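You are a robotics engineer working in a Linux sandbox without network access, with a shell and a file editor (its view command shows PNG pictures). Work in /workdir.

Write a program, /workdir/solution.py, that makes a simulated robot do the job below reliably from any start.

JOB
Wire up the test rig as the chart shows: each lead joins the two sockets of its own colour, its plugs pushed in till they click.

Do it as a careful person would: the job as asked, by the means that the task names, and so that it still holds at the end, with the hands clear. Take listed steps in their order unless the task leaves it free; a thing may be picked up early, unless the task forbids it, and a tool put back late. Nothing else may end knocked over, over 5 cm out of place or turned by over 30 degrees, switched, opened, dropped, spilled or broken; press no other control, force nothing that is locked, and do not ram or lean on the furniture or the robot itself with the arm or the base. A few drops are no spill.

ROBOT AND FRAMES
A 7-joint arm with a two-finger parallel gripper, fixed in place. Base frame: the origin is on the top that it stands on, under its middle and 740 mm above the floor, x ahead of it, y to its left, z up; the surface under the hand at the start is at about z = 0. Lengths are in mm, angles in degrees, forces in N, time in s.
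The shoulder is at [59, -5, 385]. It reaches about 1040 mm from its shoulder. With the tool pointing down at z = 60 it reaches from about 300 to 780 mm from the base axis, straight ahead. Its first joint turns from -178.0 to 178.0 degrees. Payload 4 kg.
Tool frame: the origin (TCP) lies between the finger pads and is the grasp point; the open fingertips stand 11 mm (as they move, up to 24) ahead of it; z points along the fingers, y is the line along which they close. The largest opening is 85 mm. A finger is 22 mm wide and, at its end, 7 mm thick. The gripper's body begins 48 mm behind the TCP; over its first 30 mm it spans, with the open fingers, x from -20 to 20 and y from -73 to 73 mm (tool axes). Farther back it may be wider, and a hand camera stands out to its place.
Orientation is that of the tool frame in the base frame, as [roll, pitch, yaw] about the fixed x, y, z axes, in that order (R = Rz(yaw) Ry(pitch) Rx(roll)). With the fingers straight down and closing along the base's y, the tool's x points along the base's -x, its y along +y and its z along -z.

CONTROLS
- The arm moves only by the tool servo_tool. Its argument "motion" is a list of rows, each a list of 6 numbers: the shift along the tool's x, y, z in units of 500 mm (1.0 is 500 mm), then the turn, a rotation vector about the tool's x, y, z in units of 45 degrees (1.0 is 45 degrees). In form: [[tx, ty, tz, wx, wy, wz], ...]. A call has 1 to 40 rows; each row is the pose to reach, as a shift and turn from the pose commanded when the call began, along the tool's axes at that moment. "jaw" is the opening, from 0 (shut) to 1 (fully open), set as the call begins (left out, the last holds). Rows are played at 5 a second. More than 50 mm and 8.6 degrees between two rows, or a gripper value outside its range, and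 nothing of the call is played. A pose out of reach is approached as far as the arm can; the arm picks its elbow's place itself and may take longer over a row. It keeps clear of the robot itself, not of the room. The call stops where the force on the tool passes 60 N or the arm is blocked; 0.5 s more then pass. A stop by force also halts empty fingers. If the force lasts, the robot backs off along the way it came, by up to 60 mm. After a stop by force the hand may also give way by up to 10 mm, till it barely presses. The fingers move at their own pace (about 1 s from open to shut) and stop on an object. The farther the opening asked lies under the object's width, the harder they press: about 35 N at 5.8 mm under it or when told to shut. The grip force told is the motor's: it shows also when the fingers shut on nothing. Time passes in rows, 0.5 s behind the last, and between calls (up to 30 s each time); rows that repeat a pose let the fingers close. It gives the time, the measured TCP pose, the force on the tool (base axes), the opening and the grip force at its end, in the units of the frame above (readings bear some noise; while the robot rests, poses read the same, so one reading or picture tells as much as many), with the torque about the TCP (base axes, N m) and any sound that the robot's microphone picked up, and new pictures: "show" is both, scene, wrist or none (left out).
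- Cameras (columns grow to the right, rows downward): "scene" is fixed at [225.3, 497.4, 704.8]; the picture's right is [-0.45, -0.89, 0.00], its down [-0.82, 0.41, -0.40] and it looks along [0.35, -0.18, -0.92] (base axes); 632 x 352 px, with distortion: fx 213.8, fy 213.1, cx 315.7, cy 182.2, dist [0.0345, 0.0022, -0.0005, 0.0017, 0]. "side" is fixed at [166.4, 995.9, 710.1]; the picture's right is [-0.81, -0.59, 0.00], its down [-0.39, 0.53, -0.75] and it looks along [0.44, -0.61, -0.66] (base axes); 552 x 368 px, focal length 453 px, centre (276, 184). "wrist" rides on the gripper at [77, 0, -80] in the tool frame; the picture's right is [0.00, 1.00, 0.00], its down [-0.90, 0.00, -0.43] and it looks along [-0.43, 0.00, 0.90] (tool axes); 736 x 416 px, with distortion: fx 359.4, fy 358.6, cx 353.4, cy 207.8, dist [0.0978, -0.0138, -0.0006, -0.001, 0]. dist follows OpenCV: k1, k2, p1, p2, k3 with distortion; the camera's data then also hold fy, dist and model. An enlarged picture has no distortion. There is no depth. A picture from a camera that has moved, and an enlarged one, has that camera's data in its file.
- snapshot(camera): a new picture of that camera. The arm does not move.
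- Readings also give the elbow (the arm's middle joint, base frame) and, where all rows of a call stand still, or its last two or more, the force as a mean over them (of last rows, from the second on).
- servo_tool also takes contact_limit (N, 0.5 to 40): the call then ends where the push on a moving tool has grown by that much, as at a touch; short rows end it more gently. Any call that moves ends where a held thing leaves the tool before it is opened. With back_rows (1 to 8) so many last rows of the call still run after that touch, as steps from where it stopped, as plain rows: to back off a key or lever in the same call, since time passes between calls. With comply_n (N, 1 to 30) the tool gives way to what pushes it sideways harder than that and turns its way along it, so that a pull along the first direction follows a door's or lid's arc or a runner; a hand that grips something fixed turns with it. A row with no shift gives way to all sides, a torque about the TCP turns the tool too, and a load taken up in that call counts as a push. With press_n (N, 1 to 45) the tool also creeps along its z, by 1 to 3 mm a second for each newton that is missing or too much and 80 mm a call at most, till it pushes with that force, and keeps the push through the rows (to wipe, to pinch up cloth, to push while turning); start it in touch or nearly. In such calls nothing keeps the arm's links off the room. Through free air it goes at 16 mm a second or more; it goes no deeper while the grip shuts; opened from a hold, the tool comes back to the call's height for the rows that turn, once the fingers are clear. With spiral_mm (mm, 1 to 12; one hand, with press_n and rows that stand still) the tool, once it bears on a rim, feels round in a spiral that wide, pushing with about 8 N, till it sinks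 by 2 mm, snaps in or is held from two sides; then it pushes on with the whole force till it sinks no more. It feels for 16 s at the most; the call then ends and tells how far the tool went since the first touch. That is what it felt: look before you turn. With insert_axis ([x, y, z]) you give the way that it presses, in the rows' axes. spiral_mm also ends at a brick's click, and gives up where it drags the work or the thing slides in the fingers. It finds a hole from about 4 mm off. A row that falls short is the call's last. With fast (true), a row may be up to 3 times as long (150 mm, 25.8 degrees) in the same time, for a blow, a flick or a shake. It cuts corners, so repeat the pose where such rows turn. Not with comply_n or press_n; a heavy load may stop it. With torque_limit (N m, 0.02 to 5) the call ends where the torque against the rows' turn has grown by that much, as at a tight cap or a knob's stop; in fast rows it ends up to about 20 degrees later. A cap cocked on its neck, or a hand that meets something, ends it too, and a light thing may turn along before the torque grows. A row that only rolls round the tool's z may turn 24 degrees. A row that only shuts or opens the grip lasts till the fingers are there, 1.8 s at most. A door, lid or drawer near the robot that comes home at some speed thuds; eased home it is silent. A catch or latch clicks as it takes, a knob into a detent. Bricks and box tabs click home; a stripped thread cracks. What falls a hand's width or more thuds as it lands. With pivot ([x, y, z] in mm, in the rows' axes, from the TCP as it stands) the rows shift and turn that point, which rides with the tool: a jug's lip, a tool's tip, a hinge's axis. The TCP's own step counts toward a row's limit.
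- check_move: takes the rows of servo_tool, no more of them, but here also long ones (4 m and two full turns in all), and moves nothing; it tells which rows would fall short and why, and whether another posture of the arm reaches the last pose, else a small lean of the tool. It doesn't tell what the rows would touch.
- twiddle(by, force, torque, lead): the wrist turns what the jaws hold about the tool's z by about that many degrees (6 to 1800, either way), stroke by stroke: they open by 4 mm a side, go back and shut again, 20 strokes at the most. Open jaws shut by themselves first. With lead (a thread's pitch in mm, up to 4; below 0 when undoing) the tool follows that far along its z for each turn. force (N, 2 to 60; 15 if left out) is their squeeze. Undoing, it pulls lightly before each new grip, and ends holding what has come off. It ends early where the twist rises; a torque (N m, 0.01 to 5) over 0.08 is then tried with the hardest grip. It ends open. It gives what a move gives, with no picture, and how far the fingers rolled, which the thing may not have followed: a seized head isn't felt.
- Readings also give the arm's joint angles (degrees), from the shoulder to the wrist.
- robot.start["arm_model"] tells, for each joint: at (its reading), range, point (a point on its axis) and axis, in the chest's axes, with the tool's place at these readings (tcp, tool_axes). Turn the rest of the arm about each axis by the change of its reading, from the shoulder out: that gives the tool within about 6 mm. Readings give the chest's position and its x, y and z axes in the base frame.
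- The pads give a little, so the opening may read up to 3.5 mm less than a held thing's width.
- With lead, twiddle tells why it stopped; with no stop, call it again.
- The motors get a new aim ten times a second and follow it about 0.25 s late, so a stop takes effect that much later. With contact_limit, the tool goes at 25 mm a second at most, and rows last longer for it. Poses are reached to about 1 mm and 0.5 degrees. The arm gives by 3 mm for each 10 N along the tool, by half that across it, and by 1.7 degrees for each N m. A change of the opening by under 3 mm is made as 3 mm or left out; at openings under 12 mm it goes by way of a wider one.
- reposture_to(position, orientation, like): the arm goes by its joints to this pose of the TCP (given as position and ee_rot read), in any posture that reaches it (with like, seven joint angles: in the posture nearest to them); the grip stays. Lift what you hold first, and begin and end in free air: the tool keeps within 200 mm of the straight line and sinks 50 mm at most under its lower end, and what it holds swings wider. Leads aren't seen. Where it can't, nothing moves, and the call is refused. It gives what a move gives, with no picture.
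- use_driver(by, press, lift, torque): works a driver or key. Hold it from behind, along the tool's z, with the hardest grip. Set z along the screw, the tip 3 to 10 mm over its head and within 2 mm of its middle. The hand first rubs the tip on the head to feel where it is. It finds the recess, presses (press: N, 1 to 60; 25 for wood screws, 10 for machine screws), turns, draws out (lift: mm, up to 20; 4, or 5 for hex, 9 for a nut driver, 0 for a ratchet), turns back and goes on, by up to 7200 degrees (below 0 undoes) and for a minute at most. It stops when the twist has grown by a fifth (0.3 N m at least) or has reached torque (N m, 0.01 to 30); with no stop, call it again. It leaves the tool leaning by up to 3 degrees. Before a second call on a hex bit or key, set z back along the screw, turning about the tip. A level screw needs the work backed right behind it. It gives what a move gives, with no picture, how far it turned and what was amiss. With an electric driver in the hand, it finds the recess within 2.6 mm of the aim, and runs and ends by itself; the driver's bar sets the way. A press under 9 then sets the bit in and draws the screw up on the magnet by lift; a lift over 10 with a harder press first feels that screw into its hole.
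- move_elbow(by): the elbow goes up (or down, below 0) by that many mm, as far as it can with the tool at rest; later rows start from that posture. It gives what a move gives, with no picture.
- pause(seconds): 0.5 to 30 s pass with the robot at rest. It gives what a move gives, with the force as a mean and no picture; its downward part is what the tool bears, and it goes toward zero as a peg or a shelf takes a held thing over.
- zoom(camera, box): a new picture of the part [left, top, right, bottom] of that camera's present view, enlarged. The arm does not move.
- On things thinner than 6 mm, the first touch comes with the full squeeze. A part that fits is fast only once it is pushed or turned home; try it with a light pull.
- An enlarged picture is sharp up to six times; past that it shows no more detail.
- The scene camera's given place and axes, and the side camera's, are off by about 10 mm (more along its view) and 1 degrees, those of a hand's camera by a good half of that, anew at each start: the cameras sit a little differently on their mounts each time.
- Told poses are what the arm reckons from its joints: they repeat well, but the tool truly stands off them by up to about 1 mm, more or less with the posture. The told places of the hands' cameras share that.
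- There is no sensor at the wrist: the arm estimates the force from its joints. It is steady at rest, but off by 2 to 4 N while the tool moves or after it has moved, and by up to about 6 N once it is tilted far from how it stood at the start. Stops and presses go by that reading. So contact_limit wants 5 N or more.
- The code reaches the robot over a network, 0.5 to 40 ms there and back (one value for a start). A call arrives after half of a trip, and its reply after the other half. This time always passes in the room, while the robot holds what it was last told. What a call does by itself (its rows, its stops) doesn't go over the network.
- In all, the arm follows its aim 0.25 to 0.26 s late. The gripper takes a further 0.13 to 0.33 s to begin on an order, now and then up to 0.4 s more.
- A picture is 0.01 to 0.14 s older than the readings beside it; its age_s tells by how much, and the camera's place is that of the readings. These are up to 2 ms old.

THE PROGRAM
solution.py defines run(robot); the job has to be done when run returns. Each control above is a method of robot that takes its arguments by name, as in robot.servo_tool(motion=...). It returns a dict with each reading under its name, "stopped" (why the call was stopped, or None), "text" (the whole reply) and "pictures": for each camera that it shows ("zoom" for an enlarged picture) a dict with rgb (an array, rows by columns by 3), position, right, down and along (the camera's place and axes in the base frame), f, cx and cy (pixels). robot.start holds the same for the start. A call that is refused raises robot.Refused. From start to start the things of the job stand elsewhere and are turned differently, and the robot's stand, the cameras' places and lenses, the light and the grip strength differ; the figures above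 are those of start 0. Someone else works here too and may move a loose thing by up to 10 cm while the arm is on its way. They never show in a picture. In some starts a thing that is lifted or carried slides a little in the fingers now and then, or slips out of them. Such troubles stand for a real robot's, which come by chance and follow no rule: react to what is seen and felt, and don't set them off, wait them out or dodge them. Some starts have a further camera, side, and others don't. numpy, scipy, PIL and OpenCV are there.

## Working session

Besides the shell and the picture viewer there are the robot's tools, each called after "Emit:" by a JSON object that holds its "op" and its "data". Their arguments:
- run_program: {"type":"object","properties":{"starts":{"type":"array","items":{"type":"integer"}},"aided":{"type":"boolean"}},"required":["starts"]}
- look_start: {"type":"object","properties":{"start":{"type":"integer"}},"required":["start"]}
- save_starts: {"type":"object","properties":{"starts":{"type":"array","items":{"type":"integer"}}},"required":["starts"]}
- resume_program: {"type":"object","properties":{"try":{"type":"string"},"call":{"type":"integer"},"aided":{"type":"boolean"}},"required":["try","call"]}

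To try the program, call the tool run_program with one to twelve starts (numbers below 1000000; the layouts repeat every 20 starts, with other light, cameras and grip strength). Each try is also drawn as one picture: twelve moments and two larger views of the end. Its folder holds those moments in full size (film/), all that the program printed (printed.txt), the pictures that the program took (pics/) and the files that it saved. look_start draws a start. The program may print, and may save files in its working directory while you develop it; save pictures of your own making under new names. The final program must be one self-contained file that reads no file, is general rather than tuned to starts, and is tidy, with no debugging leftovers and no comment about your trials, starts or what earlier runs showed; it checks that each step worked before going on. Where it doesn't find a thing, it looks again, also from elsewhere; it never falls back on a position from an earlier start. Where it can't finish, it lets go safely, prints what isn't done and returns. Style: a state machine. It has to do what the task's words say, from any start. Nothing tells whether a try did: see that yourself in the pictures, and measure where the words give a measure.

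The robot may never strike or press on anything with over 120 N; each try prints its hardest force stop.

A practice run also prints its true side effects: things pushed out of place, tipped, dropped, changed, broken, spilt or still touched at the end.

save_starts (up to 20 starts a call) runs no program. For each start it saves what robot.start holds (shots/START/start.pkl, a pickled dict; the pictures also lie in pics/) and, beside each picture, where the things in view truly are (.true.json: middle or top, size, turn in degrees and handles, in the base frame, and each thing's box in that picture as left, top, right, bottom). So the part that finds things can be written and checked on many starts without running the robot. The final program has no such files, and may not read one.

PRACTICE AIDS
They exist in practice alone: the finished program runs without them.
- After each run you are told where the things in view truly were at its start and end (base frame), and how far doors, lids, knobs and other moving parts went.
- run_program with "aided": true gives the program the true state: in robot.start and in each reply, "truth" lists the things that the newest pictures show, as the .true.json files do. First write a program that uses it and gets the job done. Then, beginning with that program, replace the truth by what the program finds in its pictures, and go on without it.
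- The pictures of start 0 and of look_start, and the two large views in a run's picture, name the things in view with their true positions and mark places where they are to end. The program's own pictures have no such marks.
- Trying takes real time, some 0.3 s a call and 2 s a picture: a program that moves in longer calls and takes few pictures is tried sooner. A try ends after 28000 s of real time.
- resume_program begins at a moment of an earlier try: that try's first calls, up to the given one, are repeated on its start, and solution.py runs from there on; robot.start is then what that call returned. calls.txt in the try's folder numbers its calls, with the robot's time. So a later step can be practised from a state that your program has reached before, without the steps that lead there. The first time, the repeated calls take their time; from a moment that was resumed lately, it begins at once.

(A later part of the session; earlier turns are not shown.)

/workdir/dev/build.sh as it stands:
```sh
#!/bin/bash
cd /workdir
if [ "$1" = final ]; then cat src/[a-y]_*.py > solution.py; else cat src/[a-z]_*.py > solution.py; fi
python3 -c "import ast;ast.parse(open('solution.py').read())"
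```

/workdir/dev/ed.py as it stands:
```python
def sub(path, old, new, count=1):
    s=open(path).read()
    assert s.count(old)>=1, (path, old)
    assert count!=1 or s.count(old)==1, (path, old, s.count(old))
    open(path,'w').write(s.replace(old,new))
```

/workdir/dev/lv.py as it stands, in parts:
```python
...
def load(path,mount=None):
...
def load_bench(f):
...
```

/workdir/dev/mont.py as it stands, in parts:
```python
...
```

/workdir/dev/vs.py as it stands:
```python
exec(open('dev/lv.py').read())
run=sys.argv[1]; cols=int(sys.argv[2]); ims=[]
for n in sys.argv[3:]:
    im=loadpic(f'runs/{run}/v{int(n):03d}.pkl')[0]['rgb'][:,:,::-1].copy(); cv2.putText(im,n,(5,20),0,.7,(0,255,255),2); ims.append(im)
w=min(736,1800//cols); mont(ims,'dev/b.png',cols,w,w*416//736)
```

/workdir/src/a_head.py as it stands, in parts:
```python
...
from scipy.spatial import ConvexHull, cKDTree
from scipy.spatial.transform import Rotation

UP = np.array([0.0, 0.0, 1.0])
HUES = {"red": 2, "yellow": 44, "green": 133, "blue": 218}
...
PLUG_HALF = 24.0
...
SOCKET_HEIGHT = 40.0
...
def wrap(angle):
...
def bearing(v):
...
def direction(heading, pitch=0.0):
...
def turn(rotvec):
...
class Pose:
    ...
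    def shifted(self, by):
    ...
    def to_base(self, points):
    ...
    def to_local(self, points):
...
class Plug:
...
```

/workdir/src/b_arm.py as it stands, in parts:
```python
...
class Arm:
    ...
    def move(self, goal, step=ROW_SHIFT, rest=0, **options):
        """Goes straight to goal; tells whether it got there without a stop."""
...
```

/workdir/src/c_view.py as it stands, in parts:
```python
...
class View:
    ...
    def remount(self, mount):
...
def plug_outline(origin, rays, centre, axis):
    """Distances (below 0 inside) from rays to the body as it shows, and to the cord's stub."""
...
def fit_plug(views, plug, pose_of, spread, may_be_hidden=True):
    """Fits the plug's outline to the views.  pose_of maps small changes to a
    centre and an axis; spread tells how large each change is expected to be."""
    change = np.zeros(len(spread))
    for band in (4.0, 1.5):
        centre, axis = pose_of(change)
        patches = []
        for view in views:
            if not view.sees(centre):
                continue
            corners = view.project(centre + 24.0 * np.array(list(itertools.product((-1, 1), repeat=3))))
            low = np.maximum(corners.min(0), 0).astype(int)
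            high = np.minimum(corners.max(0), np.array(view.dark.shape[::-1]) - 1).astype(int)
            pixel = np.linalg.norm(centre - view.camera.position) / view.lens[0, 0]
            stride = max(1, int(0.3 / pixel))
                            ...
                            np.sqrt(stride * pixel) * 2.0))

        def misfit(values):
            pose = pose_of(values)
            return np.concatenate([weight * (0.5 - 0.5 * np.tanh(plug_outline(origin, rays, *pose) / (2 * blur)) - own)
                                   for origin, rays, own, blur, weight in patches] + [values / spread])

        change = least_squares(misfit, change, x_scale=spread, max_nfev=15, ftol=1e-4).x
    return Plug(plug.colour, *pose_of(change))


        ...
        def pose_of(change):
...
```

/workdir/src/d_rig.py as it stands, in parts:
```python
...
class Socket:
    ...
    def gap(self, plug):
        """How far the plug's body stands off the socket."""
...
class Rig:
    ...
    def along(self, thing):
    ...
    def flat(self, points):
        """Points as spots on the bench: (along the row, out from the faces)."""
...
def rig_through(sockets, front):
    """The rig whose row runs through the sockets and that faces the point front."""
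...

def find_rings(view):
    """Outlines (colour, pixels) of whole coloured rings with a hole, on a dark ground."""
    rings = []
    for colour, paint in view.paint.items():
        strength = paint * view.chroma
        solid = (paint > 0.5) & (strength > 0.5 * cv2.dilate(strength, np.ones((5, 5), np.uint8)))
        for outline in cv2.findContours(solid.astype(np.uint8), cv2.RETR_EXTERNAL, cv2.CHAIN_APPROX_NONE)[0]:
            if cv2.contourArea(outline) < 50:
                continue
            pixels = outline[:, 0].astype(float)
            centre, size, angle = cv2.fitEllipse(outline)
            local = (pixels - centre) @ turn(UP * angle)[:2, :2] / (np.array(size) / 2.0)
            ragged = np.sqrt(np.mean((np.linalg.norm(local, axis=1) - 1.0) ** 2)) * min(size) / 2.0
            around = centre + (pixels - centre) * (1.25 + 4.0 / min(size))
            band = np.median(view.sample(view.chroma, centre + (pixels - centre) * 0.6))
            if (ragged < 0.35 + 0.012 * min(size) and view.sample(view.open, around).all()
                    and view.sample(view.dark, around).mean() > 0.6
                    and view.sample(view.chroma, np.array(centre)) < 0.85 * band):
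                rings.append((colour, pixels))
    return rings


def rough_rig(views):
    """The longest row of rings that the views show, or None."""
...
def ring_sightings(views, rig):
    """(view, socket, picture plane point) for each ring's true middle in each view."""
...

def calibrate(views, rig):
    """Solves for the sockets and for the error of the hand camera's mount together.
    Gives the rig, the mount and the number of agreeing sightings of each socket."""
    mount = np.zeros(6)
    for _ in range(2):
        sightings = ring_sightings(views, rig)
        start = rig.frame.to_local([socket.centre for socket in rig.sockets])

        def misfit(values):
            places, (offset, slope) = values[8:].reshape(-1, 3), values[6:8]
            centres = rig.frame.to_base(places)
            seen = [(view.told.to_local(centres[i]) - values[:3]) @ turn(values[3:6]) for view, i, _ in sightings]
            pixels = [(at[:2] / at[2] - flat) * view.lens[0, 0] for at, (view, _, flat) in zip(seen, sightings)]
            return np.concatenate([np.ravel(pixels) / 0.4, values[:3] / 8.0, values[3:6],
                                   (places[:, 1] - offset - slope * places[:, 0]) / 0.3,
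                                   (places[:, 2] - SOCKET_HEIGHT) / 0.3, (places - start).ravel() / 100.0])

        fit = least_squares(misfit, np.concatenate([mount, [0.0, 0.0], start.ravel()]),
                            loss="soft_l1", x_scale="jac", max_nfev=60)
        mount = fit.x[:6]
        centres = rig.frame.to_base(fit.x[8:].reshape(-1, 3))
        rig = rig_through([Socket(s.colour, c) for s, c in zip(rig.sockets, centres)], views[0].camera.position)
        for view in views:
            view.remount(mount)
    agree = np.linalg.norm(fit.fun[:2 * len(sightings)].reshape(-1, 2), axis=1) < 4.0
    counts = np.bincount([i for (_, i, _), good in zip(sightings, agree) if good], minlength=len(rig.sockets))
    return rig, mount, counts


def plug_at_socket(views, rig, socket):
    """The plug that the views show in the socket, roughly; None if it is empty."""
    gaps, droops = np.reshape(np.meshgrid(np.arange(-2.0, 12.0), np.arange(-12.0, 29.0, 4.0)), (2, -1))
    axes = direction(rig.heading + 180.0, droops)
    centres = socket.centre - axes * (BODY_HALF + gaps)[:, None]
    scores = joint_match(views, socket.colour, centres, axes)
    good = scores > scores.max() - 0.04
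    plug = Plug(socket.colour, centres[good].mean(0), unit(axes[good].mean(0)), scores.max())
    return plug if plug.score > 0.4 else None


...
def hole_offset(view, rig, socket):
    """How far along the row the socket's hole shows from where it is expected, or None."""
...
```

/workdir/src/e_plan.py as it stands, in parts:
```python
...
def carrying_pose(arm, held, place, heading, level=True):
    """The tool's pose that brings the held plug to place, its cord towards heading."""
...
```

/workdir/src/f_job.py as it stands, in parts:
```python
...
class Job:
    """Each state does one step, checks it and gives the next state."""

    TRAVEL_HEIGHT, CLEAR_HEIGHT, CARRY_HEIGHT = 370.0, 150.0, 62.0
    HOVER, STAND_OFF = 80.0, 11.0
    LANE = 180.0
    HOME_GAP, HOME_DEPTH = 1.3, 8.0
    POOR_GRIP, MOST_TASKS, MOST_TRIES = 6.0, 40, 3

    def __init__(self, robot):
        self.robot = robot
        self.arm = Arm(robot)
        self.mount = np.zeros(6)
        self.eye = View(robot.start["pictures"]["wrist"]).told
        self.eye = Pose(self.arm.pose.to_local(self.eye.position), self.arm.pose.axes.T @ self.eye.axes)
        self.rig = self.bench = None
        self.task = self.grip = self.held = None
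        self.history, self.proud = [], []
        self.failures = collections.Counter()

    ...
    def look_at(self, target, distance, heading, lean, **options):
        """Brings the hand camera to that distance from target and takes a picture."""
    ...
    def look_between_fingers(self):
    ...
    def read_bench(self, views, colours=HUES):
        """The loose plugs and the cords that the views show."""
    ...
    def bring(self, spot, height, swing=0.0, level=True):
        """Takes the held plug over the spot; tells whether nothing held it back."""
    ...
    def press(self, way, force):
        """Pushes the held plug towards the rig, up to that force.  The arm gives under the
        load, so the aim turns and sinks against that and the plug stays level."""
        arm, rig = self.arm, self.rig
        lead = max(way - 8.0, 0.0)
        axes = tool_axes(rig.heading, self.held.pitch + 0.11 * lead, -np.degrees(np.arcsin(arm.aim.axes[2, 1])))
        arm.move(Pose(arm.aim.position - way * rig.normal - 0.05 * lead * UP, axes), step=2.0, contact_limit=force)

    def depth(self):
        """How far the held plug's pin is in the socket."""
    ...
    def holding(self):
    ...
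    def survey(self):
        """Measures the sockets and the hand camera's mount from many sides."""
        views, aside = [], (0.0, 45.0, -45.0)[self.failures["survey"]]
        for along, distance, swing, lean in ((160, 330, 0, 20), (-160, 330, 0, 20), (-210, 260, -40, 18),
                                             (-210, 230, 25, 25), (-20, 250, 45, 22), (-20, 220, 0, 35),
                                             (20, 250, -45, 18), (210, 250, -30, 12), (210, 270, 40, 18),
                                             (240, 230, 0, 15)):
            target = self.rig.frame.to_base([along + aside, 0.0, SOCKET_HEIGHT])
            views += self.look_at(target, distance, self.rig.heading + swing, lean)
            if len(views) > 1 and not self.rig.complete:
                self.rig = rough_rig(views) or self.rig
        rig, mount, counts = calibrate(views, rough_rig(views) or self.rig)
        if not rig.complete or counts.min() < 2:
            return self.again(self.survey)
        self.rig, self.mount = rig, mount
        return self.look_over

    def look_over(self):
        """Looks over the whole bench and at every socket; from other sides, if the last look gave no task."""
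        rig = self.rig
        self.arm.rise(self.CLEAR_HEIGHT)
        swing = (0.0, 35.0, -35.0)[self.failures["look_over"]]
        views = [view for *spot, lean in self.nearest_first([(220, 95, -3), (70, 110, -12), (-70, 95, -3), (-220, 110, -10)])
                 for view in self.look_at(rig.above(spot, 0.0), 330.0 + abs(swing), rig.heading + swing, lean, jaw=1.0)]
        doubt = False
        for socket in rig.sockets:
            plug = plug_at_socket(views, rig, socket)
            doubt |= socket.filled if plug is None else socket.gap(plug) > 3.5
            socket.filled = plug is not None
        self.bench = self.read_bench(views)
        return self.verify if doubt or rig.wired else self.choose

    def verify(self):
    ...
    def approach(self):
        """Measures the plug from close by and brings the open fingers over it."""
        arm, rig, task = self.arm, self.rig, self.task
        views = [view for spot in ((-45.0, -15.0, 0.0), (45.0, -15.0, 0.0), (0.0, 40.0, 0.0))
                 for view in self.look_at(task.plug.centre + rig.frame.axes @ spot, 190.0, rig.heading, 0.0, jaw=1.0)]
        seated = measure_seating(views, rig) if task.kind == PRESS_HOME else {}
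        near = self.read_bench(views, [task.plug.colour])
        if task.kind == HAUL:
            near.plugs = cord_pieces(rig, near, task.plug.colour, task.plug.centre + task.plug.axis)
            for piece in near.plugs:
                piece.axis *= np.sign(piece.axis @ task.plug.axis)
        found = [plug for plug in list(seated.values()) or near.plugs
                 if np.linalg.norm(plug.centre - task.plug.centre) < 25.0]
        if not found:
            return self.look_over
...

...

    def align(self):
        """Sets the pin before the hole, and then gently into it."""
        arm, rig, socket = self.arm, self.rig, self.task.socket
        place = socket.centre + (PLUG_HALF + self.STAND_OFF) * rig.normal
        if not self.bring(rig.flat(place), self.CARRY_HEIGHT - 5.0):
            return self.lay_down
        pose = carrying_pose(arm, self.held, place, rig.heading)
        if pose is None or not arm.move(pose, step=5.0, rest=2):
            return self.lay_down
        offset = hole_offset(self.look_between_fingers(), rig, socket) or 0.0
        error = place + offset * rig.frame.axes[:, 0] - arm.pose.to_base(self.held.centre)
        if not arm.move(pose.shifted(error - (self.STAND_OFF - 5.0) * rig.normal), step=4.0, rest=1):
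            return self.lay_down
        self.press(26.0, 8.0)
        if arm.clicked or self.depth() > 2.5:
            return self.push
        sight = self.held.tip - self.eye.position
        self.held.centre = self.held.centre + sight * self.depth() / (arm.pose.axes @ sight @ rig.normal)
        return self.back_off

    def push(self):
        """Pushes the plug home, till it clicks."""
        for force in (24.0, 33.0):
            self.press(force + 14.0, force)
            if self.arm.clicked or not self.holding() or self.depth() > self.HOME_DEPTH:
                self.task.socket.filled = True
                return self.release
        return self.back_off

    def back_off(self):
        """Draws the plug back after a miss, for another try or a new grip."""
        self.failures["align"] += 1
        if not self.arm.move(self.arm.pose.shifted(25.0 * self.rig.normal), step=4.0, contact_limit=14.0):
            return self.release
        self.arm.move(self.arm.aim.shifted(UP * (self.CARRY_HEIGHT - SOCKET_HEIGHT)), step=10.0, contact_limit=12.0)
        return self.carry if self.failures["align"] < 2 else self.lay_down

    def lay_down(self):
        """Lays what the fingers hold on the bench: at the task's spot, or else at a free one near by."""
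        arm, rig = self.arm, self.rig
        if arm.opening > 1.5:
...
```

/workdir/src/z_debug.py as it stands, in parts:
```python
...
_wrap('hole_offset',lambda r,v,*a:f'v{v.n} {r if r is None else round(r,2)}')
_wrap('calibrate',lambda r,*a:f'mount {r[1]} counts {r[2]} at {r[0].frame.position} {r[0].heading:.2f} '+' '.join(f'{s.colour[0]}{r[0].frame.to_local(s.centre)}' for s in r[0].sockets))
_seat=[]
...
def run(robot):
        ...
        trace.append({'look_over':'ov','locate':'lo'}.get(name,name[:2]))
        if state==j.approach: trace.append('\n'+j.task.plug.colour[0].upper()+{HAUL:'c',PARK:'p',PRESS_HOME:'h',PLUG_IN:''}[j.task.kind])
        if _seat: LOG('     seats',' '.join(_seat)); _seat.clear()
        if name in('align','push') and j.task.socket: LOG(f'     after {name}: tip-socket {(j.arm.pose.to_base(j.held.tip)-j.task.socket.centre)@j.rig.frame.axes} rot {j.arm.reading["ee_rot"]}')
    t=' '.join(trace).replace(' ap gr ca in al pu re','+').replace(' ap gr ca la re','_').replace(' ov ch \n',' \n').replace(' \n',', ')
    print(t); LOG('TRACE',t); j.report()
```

```bash
cd /workdir; cat runs/012_start3/log.txt | cut -c1-400; for s in 4 5; do grep -v "bench" runs/012_start$s/log.txt | cut -c1-250 | awk '/TASK yellow/{c++} c==2' | head -24; done; grep "seats\|measure" runs/012_start2/log.txt | tail -8; grep -h calibrate runs/012_start[245]/log.txt
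```

```text
[survey] call 7 t=9.3 v4 cpu 2
     calibrate mount [ 1.4 -4.6 15.2  0.4 -0.7 -0.4] counts [6 4 7 6 6 3 4 3 0 6 6] at [469.1 299.2   0. ] 90.11 r[65.8  0.  40. ] r[159.7  -0.1  39.7] y[-66.    0.1  40.1] g[-22.  -0.  40.] b[22.  0. 40.] b[259.7   0.   39.9] y[-159.8   -0.    40.1] g[-259.7   -0.    40.2] r[136.9  -0.   40. ] g[-22.  -0.  40.] b[22.  0. 40.]
[survey] call 27 t=31.7 v14 cpu 4
     calibrate mount [ 1.1 -3.8 15.1  0.5 -0.7 -0.3] counts [6 5 6 6 4 5 3 2 6] at [468.8 299.    0. ] 90.08 r[66.3 -0.  39.9] r[160.2   0.1  40.1] g[-21.7  -0.1  39.8] b[22.4 -0.1 39.8] b[259.8   0.   40.1] y[-65.8  -0.1  39.9] y[-159.8    0.1   40. ] g[-259.8    0.1   39.9] r[66.3 -0.  39.9]
[survey] call 47 t=55.6 v24 cpu 5
     calibrate mount [ 1.5 -3.9 14.8  0.6 -0.7 -0.3] counts [6 4 6 4 7 4 5 3 6 7] at [469.4 299.5   0. ] 89.99 r[65.9 -0.  40. ] r[160.   -0.1  39.9] y[-66.2   0.1  40.1] g[-22.4   0.1  40. ] b[21.7  0.1 39.9] b[260.   -0.   39.9] y[-160.2   -0.1   40. ] g[-260.    -0.1   40.4] y[-66.2   0.1  40.1] b[21.7  0.1 39.9]
[finish] call 67 t=78.1 v34 cpu 7
TRACE lo su su su fi
     TASK yellow[ 95.4 161.9   8.6] h87 p2 sc1.00 plug in -> -66
     plan_grip yellow[ 95.5 162.1   8.1] h87 p3 sc1.00 plug in -> -66 cost 0.16 held [-5.  -0.  19.3] lean -1 roll 0 ERR [-0.5  1.7  2.1] h1 p2
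     plan_grip yellow[ 95.7 161.7   8.1] h86 p3 sc1.00 plug in -> -66 cost 0.32 held [-5.  -0.  19.3] lean -1 roll 0 ERR [-0.4  1.4  2.1] h0 p2
     fit_held_plug v75 [-4.5  0.  19. ] p-1.3 -> [-3.9 -0.  19. ] p-0.7 sc1.00 TRUE [-5.2 -0.4 21.1] p-0
     hole_offset v76 0.42
     call 203 stop: stopped in row 6: LIMIT | heard None F[-1.4, 0.9, 2.6] w12.6 at [-65.8  27.7  59.9]
     after align: tip-socket [ 0.2 -0.   1.2] rot [-179.9, -0.4, 90.1]
[back_off] call 203 t=266.0 v76 cpu 22
     fit_held_plug v77 [-3.8 -0.  18.9] p-0.7 -> [-3.9  0.2 18.9] p-1.4 sc1.00 TRUE [-5.2  0.4 20.1] p-2
     hole_offset v78 0.35
     call 212 stop: stopped in row 8: LIMIT | heard None F[-0.4, 3.0, 0.8] w12.6 at [-65.7  25.4  59.3]
     after align: tip-socket [0.5 0.  3.1] rot [179.9, -0.4, 89.9]
[back_off] call 212 t=279.6 v78 cpu 23
[lay_down] call 214 t=282.9 v78 cpu 23
     call 216 stop: stopped in row 11: LIMIT | heard None F[0.6, 1.9, 1.7] w12.6 at [-75.9  60.9  27. ]
[look_over] call 218 t=289.3 v78 cpu 23
     seats g-22:0.79/3.7 y-160:0.76/1.7 g-260:0.82/5.2
[verify] call 227 t=297.6 v82 cpu 25
     measure_seating [83, 84, 85, 86, 87] g-22:0.2/-1 y-160:0.6/-0 g-260:-0.5/2
     seats g-22:0.85/0.9 y-160:0.82/2.3 g-260:0.79/-0.1
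     options -0.8 y-77 | 3.2 r97 | 5.2 r46 | 6.7 r46P[  0. 135.] | 11.7 b-210
     TASK yellow[106.2 147.4   9.3] h88 p2 sc1.00 plug in -> -66
     plan_grip yellow[106.6 148.4   9.4] h89 p2 sc1.00 plug in -> -66 cost 1.37 held [-5.   0.  19.3] lean -1 roll 0 ERR [-0.8  0.7  1.4] h2 p7
     plan_grip yellow[106.  147.4   9.4] h86 p2 sc0.99 plug in -> -66 cost 1.95 held [-5.   0.  19.3] lean -1 roll 0 ERR [-1.4 -0.2  1.4] h-1 p7
     fit_held_plug v75 [-5.2 -0.  19.5] p-1.3 -> [-5.4 -0.1 19.5] p5.0 sc1.00 TRUE [-5.9  0.4 20.8] p6
     hole_offset v76 0.15
     call 204 stop: stopped in row 8: LIMIT | heard None F[-0.7, 0.2, -3.0] w12.3 at [-65.7  29.   59. ]
     after align: tip-socket [0.3 0.  2.3] rot [179.9, 5.8, 90.0]
[back_off] call 204 t=269.1 v76 cpu 22
     fit_held_plug v77 [-3.3 -0.1 17.5] p5.0 -> [-3.9 -0.  17.5] p4.0 sc1.00 TRUE [-6.1 -0.3 21.3] p2
     hole_offset v78 -0.15
     call 213 stop: stopped in row 7: LIMIT | heard None F[0.3, 0.2, -0.9] w12.3 at [-65.9  28.5  58.6]
     after align: tip-socket [ 0.2 -0.   2.5] rot [180.0, 4.7, 90.2]
[back_off] call 213 t=282.8 v78 cpu 23
[lay_down] call 215 t=286.1 v78 cpu 23
     call 217 stop: stopped in row 11: LIMIT | heard None F[-0.7, 1.6, 2.3] w12.3 at [-75.7  64.9  27.1]
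[look_over] call 219 t=292.3 v78 cpu 23
     seats g-22:0.77/1.0 y-160:0.73/1.4 g-260:0.82/5.7
[verify] call 228 t=299.9 v82 cpu 25
     measure_seating [83, 84, 85, 86, 87] g-22:-0.1/1 y-160:0.7/1 g-260:-0.6/3
     seats g-22:0.85/1.0 y-160:0.80/2.3 g-260:0.80/-0.1
     options -0.8 y-77 | 3.2 r83 | 5.2 r16 | 5.6 r83P[ 90. 165.] | 10.6 b-225
     measure_seating [119, 120, 121, 122, 123] r66:0.5/-2 r160:0.6/-1 y-66:0.8/-2 g-22:0.1/-1 y-160:0.6/-0 g-260:-0.6/2
     seats r66:0.85/1.4 r160:0.80/1.4 y-66:0.81/1.7 g-22:0.84/0.8 y-160:0.80/2.3 g-260:0.78/-0.4
     seats r66:0.77/-0.6 r160:0.74/0.9 y-66:0.77/2.8 g-22:0.76/0.6 b260:0.75/1.1 y-160:0.74/1.6 g-260:0.83/6.5
     measure_seating [134, 135, 136, 137, 138] r66:0.4/-2 r160:0.7/-2 y-66:0.6/-1 g-22:-0.1/-0 b260:0.4/-1 y-160:0.4/0 g-260:-0.6/1
     seats r66:0.85/1.6 r160:0.81/1.3 y-66:0.81/1.8 g-22:0.84/0.8 b260:0.73/1.1 y-160:0.80/1.6 g-260:0.77/-0.3
     seats r66:0.77/-0.6 r160:0.73/0.7 y-66:0.75/2.9 g-22:0.76/2.4 b22:0.73/1.0 b260:0.74/0.3 y-160:0.74/1.2 g-260:0.83/5.0
     measure_seating [149, 150, 151, 152, 153] r66:0.3/-0 r160:0.4/-0 y-66:0.8/-1 g-22:-0.0/-1 b22:0.5/-2 b260:-0.1/0 y-160:0.6/0 g-260:-0.6/3
     seats r66:0.85/1.4 r160:0.82/2.0 y-66:0.82/2.3 g-22:0.84/0.8 b22:0.84/1.4 b260:0.74/1.0 y-160:0.81/2.0 g-260:0.78/-0.2
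     calibrate mount [-0.9  1.1 -0.7 -0.2  0.7 -0.1] counts [7 6 6 6 7 4 5 3] at [470.2 298.8   0. ] 89.99 r[66.3 -0.  40. ] r[160.1   0.   40. ] y[-65.9  -0.   39.8] g[-22.    0.1  40.1] b[22.4 -0.1 39.9] b[259.9  -0.   40.1] y[-159.9    0.    39.8] g[-259.9   -0.    39.9]
     calibrate mount [ 0.4  2.   3.1 -0.1 -0.4 -0.8] counts [6 7 6 6 4 6 5 3] at [369.8 299.7   0. ] 89.98 r[160.2   0.   40. ] r[66.1  0.1 40. ] y[-66.1  -0.   39.9] g[-21.9  -0.1  40. ] b[260.3  -0.   40.1] b[22.1  0.  39.9] y[-160.1    0.1   40. ] g[-260.3   -0.    40. ]
     calibrate mount [-1.4 -1.8  1.4  0.5  0.4  0.1] counts [6 8 7 6 4 6 5 3] at [369.6 298.4   0. ] 89.99 r[159.9   0.1  40.1] r[66. -0. 40.] y[-66.   0.  40.] g[-22.   -0.1  40.1] b[259.9   0.   39.9] b[22. -0. 40.] y[-159.9    0.    40. ] g[-259.9    0.    40. ]
```

```bash
cd /workdir && python3 dev/vs.py 012_start4 2 71 72 73 74 && cat > dev/t16.py <<'EOF'
exec(open('dev/lv.py').read())
np.set_printoptions(precision=1,suppress=True)
for run in ('012_start4','012_start5'):
  for f in sorted(glob.glob(f'runs/{run}/b*.pkl')):
    rig,b,vs=load_bench(f)
    if len(vs)!=3 or not b.plugs: continue
    views=[load(f'runs/{run}/v{n:03d}.pkl') for n in vs]
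    p=b.plugs[0]; o=[]
    for sub in ((0,1,2),(0,1),(0,2),(1,2)):
        q=fit_plug([views[i] for i in sub],p,lambda c:(p.centre+c[:3],direction(bearing(p.axis)+c[3],p.pitch+c[4])),np.array([5,5,3,10,8.]))
        o.append(f'{q.centre[2]:.1f}/{q.pitch:.0f}')
    print(vs[0],p.colour,rig.flat(p.centre),round(wrap(bearing(-p.axis)-90)),' '.join(o))
EOF
python3 dev/t16.py
```

```text
18 blue [-266.7  113.2] -33 6.5/2 6.5/2 7.5/2 6.1/3
26 green [-17.1  65. ] 1 6.8/2 6.9/2 6.4/2 7.0/1
41 green [-40.9  69.4] 57 6.8/2 6.3/2 7.0/2 7.6/2
56 yellow [164.4 147.5] -27 7.8/5 7.5/4 9.6/4 7.9/6
71 yellow [ 95.5 162.1] 87 8.1/3 8.7/6 8.2/2 8.4/2
88 yellow [-77.   56.8] 2 8.7/-0 8.6/-0 9.8/-0 8.6/1
103 red [46.1 90.8] 65 7.4/-4 7.9/-0 7.0/-4 8.1/1
118 red [66.2 68.4] -15 7.0/4 7.0/4 7.4/5 7.1/5
133 blue [-271.2  119.7] -4 7.0/2 7.0/2 7.6/2 6.1/2
148 blue [ 28.8 167.5] -90 7.5/1 8.0/3 7.4/-0 7.2/2
18 blue [-276.3  101.1] 6 5.5/4 5.4/3 6.8/3 4.7/4
26 green [-88.9  48.1] -1 5.3/3 5.2/3 3.7/4 7.0/1
41 green [-96.4  47.8] 32 5.5/3 5.6/2 5.1/3 6.3/3
56 yellow [255.7  96.2] 4 6.5/6 6.1/6 8.0/6 6.4/8
71 yellow [106.6 148.4] 89 9.4/2 9.6/5 9.8/-4 10.6/2
88 yellow [-77.2  55.3] 2 7.5/1 7.4/1 7.7/1 8.2/2
103 red [ 15.8 115.9] -8 5.4/6 5.4/5 6.5/6 5.2/6
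118 red [ 20.6 109.2] -45 6.5/5 6.3/4 7.4/4 6.7/5
133 blue [-276.6  101.1] 6 5.2/4 5.1/4 4.5/4 6.1/3
148 blue [ 13.2 129.2] -75 6.7/2 7.0/3 6.7/1 6.5/2
```

View /workdir/dev/b.png

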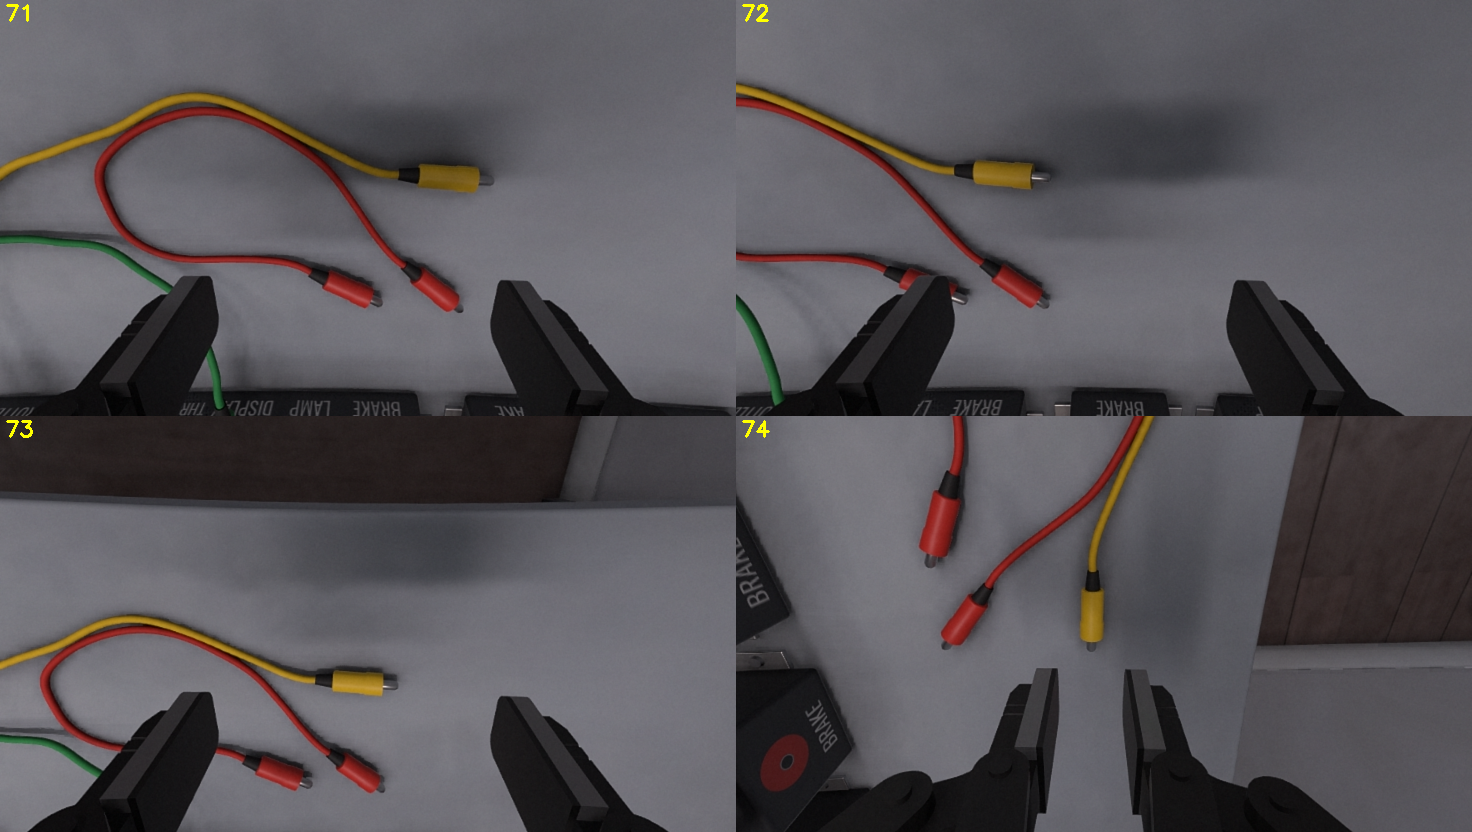

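```bash
cd /workdir && python3 - <<'EOF'
exec(open('dev/ed.py').read())
f='src/c_view.py'
sub(f,'''    centre and an axis; spread tells how large each change is expected to be."""
    change = np.zeros(len(spread))
''','''    centre and an axis; spread tells how large each change is expected to be.
    One more unknown is how much the picture's blur swells the outline."""
    spread = np.append(spread, 0.5)
    change = np.zeros(len(spread))
''')
sub(f,"centre, axis = pose_of(change)\n","centre, axis = pose_of(change[:-1])\n")
sub(f,'''            pose = pose_of(values)
            return np.concatenate([weight * (0.5 - 0.5 * np.tanh(plug_outline(origin, rays, *pose) / (2 * blur)) - own)
''','''            pose, swell = pose_of(values[:-1]), values[-1]
            return np.concatenate([weight * (expit((swell - plug_outline(origin, rays, *pose)) / blur) - own)
''')
sub(f,"return Plug(plug.colour, *pose_of(change))","return Plug(plug.colour, *pose_of(change[:-1]))")
sub('src/a_head.py','import Rotation\n','import Rotation\nfrom scipy.special import expit\n')
EOF
python3 dev/t16.py
```

```text
18 blue [-266.7  113.2] -33 6.3/2 6.3/1 7.3/2 6.0/2
26 green [-17.1  65. ] 1 7.0/2 7.0/2 6.6/3 7.3/2
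41 green [-40.9  69.4] 57 6.9/3 6.4/2 7.2/3 7.8/2
56 yellow [164.4 147.5] -27 7.1/2 6.7/2 8.3/2 7.2/2
71 yellow [ 95.5 162.1] 87 7.1/1 7.5/3 6.9/2 7.1/-0
88 yellow [-77.   56.8] 2 8.3/-3 8.1/-3 9.3/-3 7.7/-2
103 red [46.1 90.8] 65 6.8/-1 7.2/-1 6.1/0 6.8/-4
118 red [66.2 68.4] -15 6.7/3 6.6/3 6.8/3 6.7/3
133 blue [-271.2  119.7] -4 7.0/2 7.0/2 7.6/2 6.1/2
148 blue [ 28.8 167.5] -90 7.3/0 7.8/2 7.0/-1 6.8/2
18 blue [-276.3  101.1] 6 5.2/2 5.1/2 6.7/2 4.0/3
26 green [-88.9  48.1] -1 5.3/3 5.3/3 3.7/4 7.3/3
41 green [-96.4  47.8] 32 5.5/3 5.6/2 5.2/4 6.6/3
56 yellow [255.7  96.2] 4 5.7/4 5.4/4 7.2/4 4.8/4
71 yellow [106.6 148.4] 89 8.1/-4 8.0/-2 8.1/-4 8.7/-4
88 yellow [-77.2  55.3] 2 7.0/-2 6.9/-3 6.9/-2 7.2/-2
103 red [ 15.8 115.9] -8 4.9/3 4.9/3 5.8/4 4.4/4
118 red [ 20.6 109.2] -45 6.1/4 5.9/3 6.3/4 6.4/4
133 blue [-276.6  101.1] 6 5.1/3 5.0/3 4.4/3 5.8/3
148 blue [ 13.2 129.2] -75 6.5/1 6.9/3 6.1/1 6.2/2
```

```bash
cd /workdir && python3 - <<'EOF'
exec(open('dev/ed.py').read())
f='src/d_rig.py'
s=open(f).read()
a=s.index('def calibrate'); b=s.index('def plug_at_socket')
s=s[:a]+'''def calibrate(views):
    """Solves for the sockets and for the error of the hand camera's mount together.  Gives
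    the rig of those sockets on which two views or more agree, or None, and the mount."""
    mount = np.zeros(6)
    for _ in range(3):
        rig = rough_rig(views)
        if rig is None:
            return None, mount
        sightings = ring_sightings(views, rig)
        start = rig.frame.to_local([socket.centre for socket in rig.sockets])

        def misfit(values):
            places, (offset, slope) = values[8:].reshape(-1, 3), values[6:8]
            centres = rig.frame.to_base(places)
            seen = [(view.told.to_local(centres[i]) - values[:3]) @ turn(values[3:6]) for view, i, _ in sightings]
            pixels = [(at[:2] / at[2] - flat) * view.lens[0, 0] for at, (view, _, flat) in zip(seen, sightings)]
            return np.concatenate([np.ravel(pixels) / 0.4, values[:3] / 8.0, values[3:6],
                                   (places[:, 1] - offset - slope * places[:, 0]) / 0.3,
                                   (places[:, 2] - SOCKET_HEIGHT) / 0.3, (places - start).ravel() / 100.0])

        fit = least_squares(misfit, np.concatenate([mount, [0.0, 0.0], start.ravel()]),
                            loss="soft_l1", x_scale="jac", max_nfev=60)
        mount = fit.x[:6]
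        for view in views:
            view.remount(mount)
    agree = np.linalg.norm(fit.fun[:2 * len(sightings)].reshape(-1, 2), axis=1) < 4.0
    counts = collections.Counter(i for (_, i, _), good in zip(sightings, agree) if good)
    centres = rig.frame.to_base(fit.x[8:].reshape(-1, 3))
    sockets = [Socket(rig.sockets[i].colour, centres[i]) for i, count in counts.items() if count >= 2]
    return rig_through(sockets, views[0].camera.position) if len(sockets) >= 3 else None, mount


'''+s[b:]
s=s.replace("def find_rings(view):","@functools.lru_cache(16)\ndef find_rings(view):")
s=s.replace("np.arange(-12.0, 29.0, 4.0)","np.arange(-8.0, 29.0, 4.0)")
open(f,'w').write(s)
f='src/f_job.py'
sub(f,'''        rig, mount, counts = calibrate(views, rough_rig(views) or self.rig)
        if not rig.complete or counts.min() < 2:
''','''        rig, mount = calibrate(views)
        if rig is None or not rig.complete:
''')
sub(f,'''        doubt = False
        for socket in rig.sockets:
            plug = plug_at_socket(views, rig, socket)
            doubt |= socket.filled if plug is None else socket.gap(plug) > 3.5
            socket.filled = plug is not None
        self.bench = self.read_bench(views)
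        return self.verify if doubt or rig.wired else self.choose
''','''        as_expected = all(socket.filled == bool(plug_at_socket(views, rig, socket)) for socket in rig.sockets)
        self.bench = self.read_bench(views)
        return self.choose if as_expected and not rig.wired else self.verify
''')
sub(f,'''        views = [view for spot in ((-45.0, -15.0, 0.0), (45.0, -15.0, 0.0), (0.0, 40.0, 0.0))
                 for view in self.look_at(task.plug.centre + rig.frame.axes @ spot, 190.0, rig.heading, 0.0, jaw=1.0)]
''','''        views = [view for spot in ((-50.0, -20.0, 0.0), (50.0, -20.0, 0.0), (0.0, 50.0, 0.0))
                 for view in self.look_at(task.plug.centre + rig.frame.axes @ spot, 190.0, rig.heading, 0.0, jaw=1.0)]
''')
s=open(f).read()
a=s.index('    def align(self)'); b=s.index('    def back_off')
s=s[:a]+'''    def align(self):
        """Sets the pin before the hole, and corrects that by a picture of both."""
        arm, rig, socket = self.arm, self.rig, self.task.socket
        place = socket.centre + (PLUG_HALF + self.STAND_OFF) * rig.normal
        if not self.bring(rig.flat(place), self.CARRY_HEIGHT - 5.0):
            return self.lay_down
        pose = carrying_pose(arm, self.held, place, rig.heading)
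        if pose is None or not arm.move(pose, step=5.0, rest=2):
            return self.lay_down
        offset = hole_offset(self.look_between_fingers(), rig, socket) or 0.0
        error = place + offset * rig.frame.axes[:, 0] - arm.pose.to_base(self.held.centre)
        self.ready = pose.shifted(error - (self.STAND_OFF - 5.0) * rig.normal)
        return self.probe

    def probe(self):
        """Feels gently for the hole.  The camera can't tell where on its line of sight
        the plug sits in the fingers, so a miss is followed by tries along that line."""
        arm, centre = self.arm, self.held.centre
        sight = self.held.tip - self.eye.position
        for deeper in (0.0, 1.8, -1.8, 3.6):
            slide = sight * deeper / sight[2]
            self.held.centre = centre + slide
            if not arm.move(self.ready.shifted(-self.ready.axes @ slide), step=4.0, rest=1) or not self.holding():
                break
            self.press(26.0, 8.0)
            if arm.clicked or self.depth() > self.HOLE_DEPTH:
                return self.push
            arm.move(arm.aim.shifted(5.0 * self.rig.normal))
        self.held.centre = centre
        return self.back_off

    def push(self):
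        """Pushes the plug home, till it clicks."""
        for force in (24.0, 33.0):
            self.press(force + 14.0, force)
            if self.arm.clicked or not self.holding() or self.depth() > self.HOME_DEPTH:
                self.task.socket.filled = self.arm.clicked
                return self.release
        return self.back_off

'''+s[b:]
s=s.replace("HOME_GAP, HOME_DEPTH = 1.3, 8.0","HOLE_DEPTH, HOME_DEPTH, HOME_GAP = 2.8, 8.0, 1.3")
s=s.replace("self.task = self.grip = self.held = None","self.task = self.grip = self.held = self.ready = None")
s=s.replace("axes), step=2.0, contact_limit=force)","axes), step=1.5, contact_limit=force)")
open(f,'w').write(s)
f='src/z_debug.py'
sub(f,"""lambda r,*a:f'mount {r[1]} counts {r[2]} at""","""lambda r,*a:r[0] and f'mount {r[1]} at""")
sub(f,"if name in('align','push') and j.task.socket:","if name in('probe','push') and j.task.socket:")
sub(f,"' ap gr ca in al pu re'","' ap gr ca in al pr pu re'")
sub(f,"        if state==j.approach:","        if name=='probe' and _calls[0]-c>2: trace[-1]+=str((_calls[0]-c+1)//3)\n        if state==j.approach:")
EOF
cat > dev/t17.py <<'EOF'
exec(open('dev/lv.py').read())
np.set_printoptions(precision=1,suppress=True)
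for lo in (5,15,25):
    vs=[load(f'runs/012_start3/v{n:03d}.pkl') for n in range(lo,lo+10)]
    t=time.time(); rig,m=calibrate(vs); print(m,rig.complete,rig.frame.position,rig.heading,[round(rig.along(s),1) for s in rig.sockets],time.time()-t)
EOF
python3 dev/t17.py; dev/build.sh
```

```text
[ 1.4 -4.6 15.1  0.4 -0.7 -0.4] True [469.1 299.2   0. ] 90.10534586245662 [np.float64(65.8), np.float64(159.7), np.float64(-66.0), np.float64(-22.0), np.float64(22.0), np.float64(259.7), np.float64(-159.8), np.float64(-259.7)] 1.0228009223937988
[ 1.1 -3.8 15.1  0.5 -0.7 -0.3] True [468.8 299.    0. ] 90.0737071929352 [np.float64(66.3), np.float64(160.2), np.float64(-21.7), np.float64(22.3), np.float64(259.8), np.float64(-65.8), np.float64(-159.8), np.float64(-259.8)] 0.48354291915893555
[ 1.5 -4.  14.8  0.6 -0.7 -0.3] True [469.3 299.4   0. ] 89.99491133085868 [np.float64(65.9), np.float64(160.0), np.float64(-66.2), np.float64(-22.4), np.float64(21.7), np.float64(260.0), np.float64(-160.2), np.float64(-260.0)] 0.6237642765045166
```

Emit:
{"op": "run_program", "data": {"starts": [3,6,7,8,9,10], "aided": true}}

```text
start 3: the program ran to its end; ended at 538 s after 361 calls; force stops 0; side effects: none; picture: runs/013_start3/film.png
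truly, at the start (base frame, mm): blue lead middle [253.0, 473.0, 3.0]; blue plug middle [279.0, 371.0, 6.0], turned 175.0 degrees; blue plug middle [210.0, 377.0, 6.0], turned 175.0 degrees; red lead middle [535.0, 460.0, 3.0]; red plug middle [542.0, 363.0, 6.0], turned 179.0 degrees; red plug middle [472.0, 364.0, 6.0], turned 179.0 degrees; yellow lead middle [726.0, 539.0, 1.0]; yellow plug middle [736.0, 435.0, 6.0], turned 166.0 degrees; yellow plug middle [669.0, 451.0, 6.0], turned 166.0 degrees; green lead middle [446.0, 529.0, 2.0]; green plug middle [474.0, 428.0, 6.0], turned 176.0 degrees; green plug middle [405.0, 433.0, 6.0], turned 176.0 degrees; wiring chart middle [409.0, 32.0, 133.0], turned 170.0 degrees
truly, at the end (base frame, mm): blue lead middle [611.0, 398.0, 26.0]; blue plug middle [730.0, 313.0, 40.0], turned -179.0 degrees; blue plug middle [492.0, 313.0, 40.0], turned -180.0 degrees; red lead middle [606.0, 408.0, 20.0]; red plug middle [630.0, 313.0, 40.0], turned -180.0 degrees; red plug middle [536.0, 313.0, 40.0], turned -180.0 degrees; yellow lead middle [364.0, 410.0, 22.0]; yellow plug middle [310.0, 313.0, 40.0], turned 0.0 degrees; yellow plug middle [404.0, 313.0, 40.0], turned 0.0 degrees; green lead middle [329.0, 395.0, 19.0]; green plug middle [448.0, 313.0, 40.0], turned -180.0 degrees; green plug middle [210.0, 313.0, 40.0], turned 180.0 degrees; wiring chart middle [409.0, 32.0, 133.0], turned 170.0 degrees
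lo su, R+, R+, B+, B+ ov ve, Bh ap gr pu re, G+, G+, Y ap gr ca in la re, Y+, Y+ ov ve fi

start 6: the program ran to its end; ended at 604 s after 419 calls; force stops 0; side effects: none; picture: runs/013_start6/film.png
truly, at the start (base frame, mm): blue lead middle [209.0, 514.0, 2.0]; blue plug middle [246.0, 416.0, 6.0], turned -178.0 degrees; blue plug middle [177.0, 414.0, 6.0], turned -178.0 degrees; red lead middle [492.0, 482.0, 3.0]; red plug middle [540.0, 387.0, 6.0], turned -172.0 degrees; red plug middle [471.0, 380.0, 6.0], turned -172.0 degrees; yellow lead middle [740.0, 454.0, 3.0]; yellow plug middle [746.0, 350.0, 6.0], turned 164.0 degrees; yellow plug middle [679.0, 369.0, 6.0], turned 164.0 degrees; green lead middle [392.0, 500.0, 4.0]; green plug middle [416.0, 400.0, 6.0], turned 179.0 degrees; green plug middle [360.0, 401.0, 6.0], turned 178.0 degrees; wiring chart middle [346.0, 71.0, 133.0], turned 172.0 degrees
truly, at the end (base frame, mm): blue lead middle [611.0, 398.0, 28.0]; blue plug middle [730.0, 313.0, 40.0], turned -179.0 degrees; blue plug middle [492.0, 314.0, 41.0], turned 180.0 degrees; red lead middle [566.0, 407.0, 19.0]; red plug middle [630.0, 313.0, 40.0], turned -180.0 degrees; red plug middle [536.0, 313.0, 40.0], turned 180.0 degrees; yellow lead middle [357.0, 411.0, 20.0]; yellow plug middle [404.0, 313.0, 40.0], turned -180.0 degrees; yellow plug middle [310.0, 313.0, 40.0], turned 180.0 degrees; green lead middle [328.0, 395.0, 19.0]; green plug middle [448.0, 313.0, 41.0], turned -179.0 degrees; green plug middle [210.0, 313.0, 40.0], turned 180.0 degrees
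lo su, R+, R+, Bp_, G+, G ap gr ca in la re, G+, Y+, Y_ ov ve ch, R+, Y+, B+, B+ ov ve fi

start 7: the program ran to its end; ended at 526 s after 372 calls; force stops 0; side effects: none; picture: runs/013_start7/film.png
truly, at the start (base frame, mm): blue lead middle [229.0, 557.0, -1.0]; blue plug middle [280.0, 459.0, 6.0], turned -169.0 degrees; blue plug middle [198.0, 458.0, 7.0], turned -177.0 degrees; red lead middle [416.0, 492.0, 3.0]; red plug middle [431.0, 390.0, 6.0], turned 166.0 degrees; red plug middle [362.0, 400.0, 6.0], turned 171.0 degrees; yellow lead middle [527.0, 502.0, 4.0]; yellow plug middle [597.0, 428.0, 6.0], turned -153.0 degrees; yellow plug middle [550.0, 402.0, 6.0], turned -150.0 degrees; green lead middle [205.0, 446.0, 3.0]; green plug middle [258.0, 355.0, 6.0], turned -169.0 degrees; green plug middle [190.0, 342.0, 6.0], turned -169.0 degrees; wiring chart middle [457.0, 49.0, 133.0], turned -174.0 degrees
truly, at the end (base frame, mm): blue lead middle [508.0, 397.0, 26.0]; blue plug middle [630.0, 313.0, 40.0], turned -180.0 degrees; blue plug middle [392.0, 314.0, 41.0], turned -180.0 degrees; red lead middle [482.0, 410.0, 19.0]; red plug middle [530.0, 313.0, 40.0], turned -180.0 degrees; red plug middle [436.0, 313.0, 40.0], turned 180.0 degrees; yellow lead middle [257.0, 410.0, 20.0]; yellow plug middle [304.0, 313.0, 40.0], turned -180.0 degrees; yellow plug middle [210.0, 313.0, 40.0], turned 180.0 degrees; green lead middle [229.0, 396.0, 21.0]; green plug middle [348.0, 313.0, 40.0], turned -180.0 degrees; green plug middle [110.0, 313.0, 40.0], turned 180.0 degrees
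lo su, Yp_, Yp_, R+, R+, B+, B+, G+, G+, Y+, Y ap gr re, Y+ ov ve fi

start 8: the program ran to its end; ended at 540 s after 381 calls; force stops 0; side effects: none; picture: runs/013_start8/film.png
truly, at the start (base frame, mm): blue lead middle [234.0, 449.0, 3.0]; blue plug middle [304.0, 371.0, 6.0], turned -157.0 degrees; blue plug middle [240.0, 344.0, 6.0], turned -157.0 degrees; red lead middle [541.0, 450.0, 3.0]; red plug middle [584.0, 354.0, 6.0], turned -175.0 degrees; red plug middle [516.0, 349.0, 6.0], turned -176.0 degrees; yellow lead middle [632.0, 486.0, 4.0]; yellow plug middle [690.0, 397.0, 6.0], turned -163.0 degrees; yellow plug middle [623.0, 382.0, 7.0], turned -168.0 degrees; green lead middle [413.0, 468.0, 3.0]; green plug middle [426.0, 363.0, 6.0], turned 168.0 degrees; green plug middle [358.0, 378.0, 6.0], turned 168.0 degrees; wiring chart middle [405.0, 38.0, 133.0], turned -174.0 degrees
truly, at the end (base frame, mm): blue lead middle [610.0, 397.0, 26.0]; blue plug middle [730.0, 313.0, 40.0], turned -179.0 degrees; blue plug middle [492.0, 313.0, 40.0], turned -180.0 degrees; red lead middle [583.0, 410.0, 18.0]; red plug middle [630.0, 313.0, 40.0], turned -180.0 degrees; red plug middle [536.0, 313.0, 40.0], turned -180.0 degrees; yellow lead middle [360.0, 410.0, 19.0]; yellow plug middle [404.0, 313.0, 40.0], turned -180.0 degrees; yellow plug middle [310.0, 313.0, 40.0], turned 180.0 degrees; green lead middle [328.0, 395.0, 18.0]; green plug middle [448.0, 313.0, 40.0], turned -180.0 degrees; green plug middle [210.0, 313.0, 40.0], turned 180.0 degrees; wiring chart middle [405.0, 38.0, 133.0], turned -174.0 degrees
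lo su, Bp_, Bp_, G+, G+, Y+, Y+, R+ ov ve, Rh ap gr pu re, R+, B+, B+ ov ve fi

start 9: the program ran to its end; ended at 1221 s after 895 calls; force stops 0; side effects: none; picture: runs/013_start9/film.png
truly, at the start (base frame, mm): blue lead middle [237.0, 518.0, 2.0]; blue plug middle [254.0, 414.0, 6.0], turned 171.0 degrees; blue plug middle [186.0, 425.0, 6.0], turned 171.0 degrees; red lead middle [472.0, 506.0, 4.0]; red plug middle [537.0, 417.0, 6.0], turned -164.0 degrees; red plug middle [466.0, 406.0, 6.0], turned -160.0 degrees; yellow lead middle [706.0, 455.0, 3.0]; yellow plug middle [712.0, 351.0, 6.0], turned 164.0 degrees; yellow plug middle [645.0, 369.0, 6.0], turned 164.0 degrees; green lead middle [377.0, 450.0, 4.0]; green plug middle [382.0, 343.0, 6.0], turned 168.0 degrees; green plug middle [321.0, 364.0, 6.0], turned 165.0 degrees; wiring chart middle [405.0, 13.0, 133.0], turned 168.0 degrees
truly, at the end (base frame, mm): blue lead middle [615.0, 397.0, 21.0]; blue plug middle [730.0, 313.0, 40.0], turned -179.0 degrees; blue plug middle [492.0, 313.0, 40.0], turned 179.0 degrees; red lead middle [591.0, 371.0, 70.0]; red plug middle [630.0, 313.0, 40.0], turned -180.0 degrees; red plug middle [536.0, 313.0, 40.0], turned 9.0 degrees; yellow lead middle [357.0, 410.0, 20.0]; yellow plug middle [404.0, 313.0, 40.0], turned -180.0 degrees; yellow plug middle [310.0, 313.0, 40.0], turned 180.0 degrees; green lead middle [333.0, 394.0, 17.0]; green plug middle [448.0, 314.0, 40.0], turned 179.0 degrees; green plug middle [210.0, 313.0, 40.0], turned 179.0 degrees
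lo su, Bp_, G+, Rp_, G ap gr ca in la re, G+, Y+, Y+, R+, B+, B ap gr re, B+ ov ve, Bh ap gr pu re, Rc ap ov ch, Rc ap, Rc ap, Rc ap, Rc ap, Rc ap, Rc ap, Rc ap gr la re ov ve, Bh ap gr pu re ov ve ch, R+, Rc_ ov ve ch, R+, Rc_ ov ve ch, R+, Rc_, Rc_, Rc_, R+ ov ve, Rh ap gr pu re ov ve fi

start 10: the program ran to its end; ended at 552 s after 382 calls; force stops 0; side effects: none; picture: runs/013_start10/film.png
truly, at the start (base frame, mm): blue lead middle [289.0, 543.0, 1.0]; blue plug middle [290.0, 438.0, 6.0], turned 161.0 degrees; blue plug middle [225.0, 460.0, 6.0], turned 161.0 degrees; red lead middle [443.0, 461.0, 3.0]; red plug middle [531.0, 405.0, 6.0], turned -141.0 degrees; red plug middle [478.0, 361.0, 6.0], turned -142.0 degrees; yellow lead middle [669.0, 468.0, 3.0]; yellow plug middle [758.0, 412.0, 6.0], turned -142.0 degrees; yellow plug middle [704.0, 369.0, 6.0], turned -142.0 degrees; green lead middle [399.0, 455.0, 5.0]; green plug middle [419.0, 356.0, 7.0], turned 170.0 degrees; green plug middle [353.0, 359.0, 6.0], turned 175.0 degrees; wiring chart middle [432.0, 33.0, 133.0], turned 176.0 degrees
truly, at the end (base frame, mm): blue lead middle [611.0, 397.0, 26.0]; blue plug middle [730.0, 313.0, 40.0], turned -179.0 degrees; blue plug middle [492.0, 313.0, 40.0], turned -180.0 degrees; red lead middle [582.0, 410.0, 18.0]; red plug middle [630.0, 313.0, 40.0], turned -180.0 degrees; red plug middle [536.0, 313.0, 40.0], turned -180.0 degrees; yellow lead middle [357.0, 410.0, 20.0]; yellow plug middle [404.0, 313.0, 40.0], turned -180.0 degrees; yellow plug middle [310.0, 313.0, 40.0], turned 180.0 degrees; green lead middle [329.0, 395.0, 19.0]; green plug middle [448.0, 313.0, 40.0], turned -180.0 degrees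; green plug middle [210.0, 313.0, 40.0], turned 180.0 degrees; wiring chart middle [432.0, 33.0, 133.0], turned 176.0 degrees
lo su, R+, R+, Bp_, Bp_, G+, G+, Y+, Y ap gr re, Y+, B+, B+ ov ve fi
```

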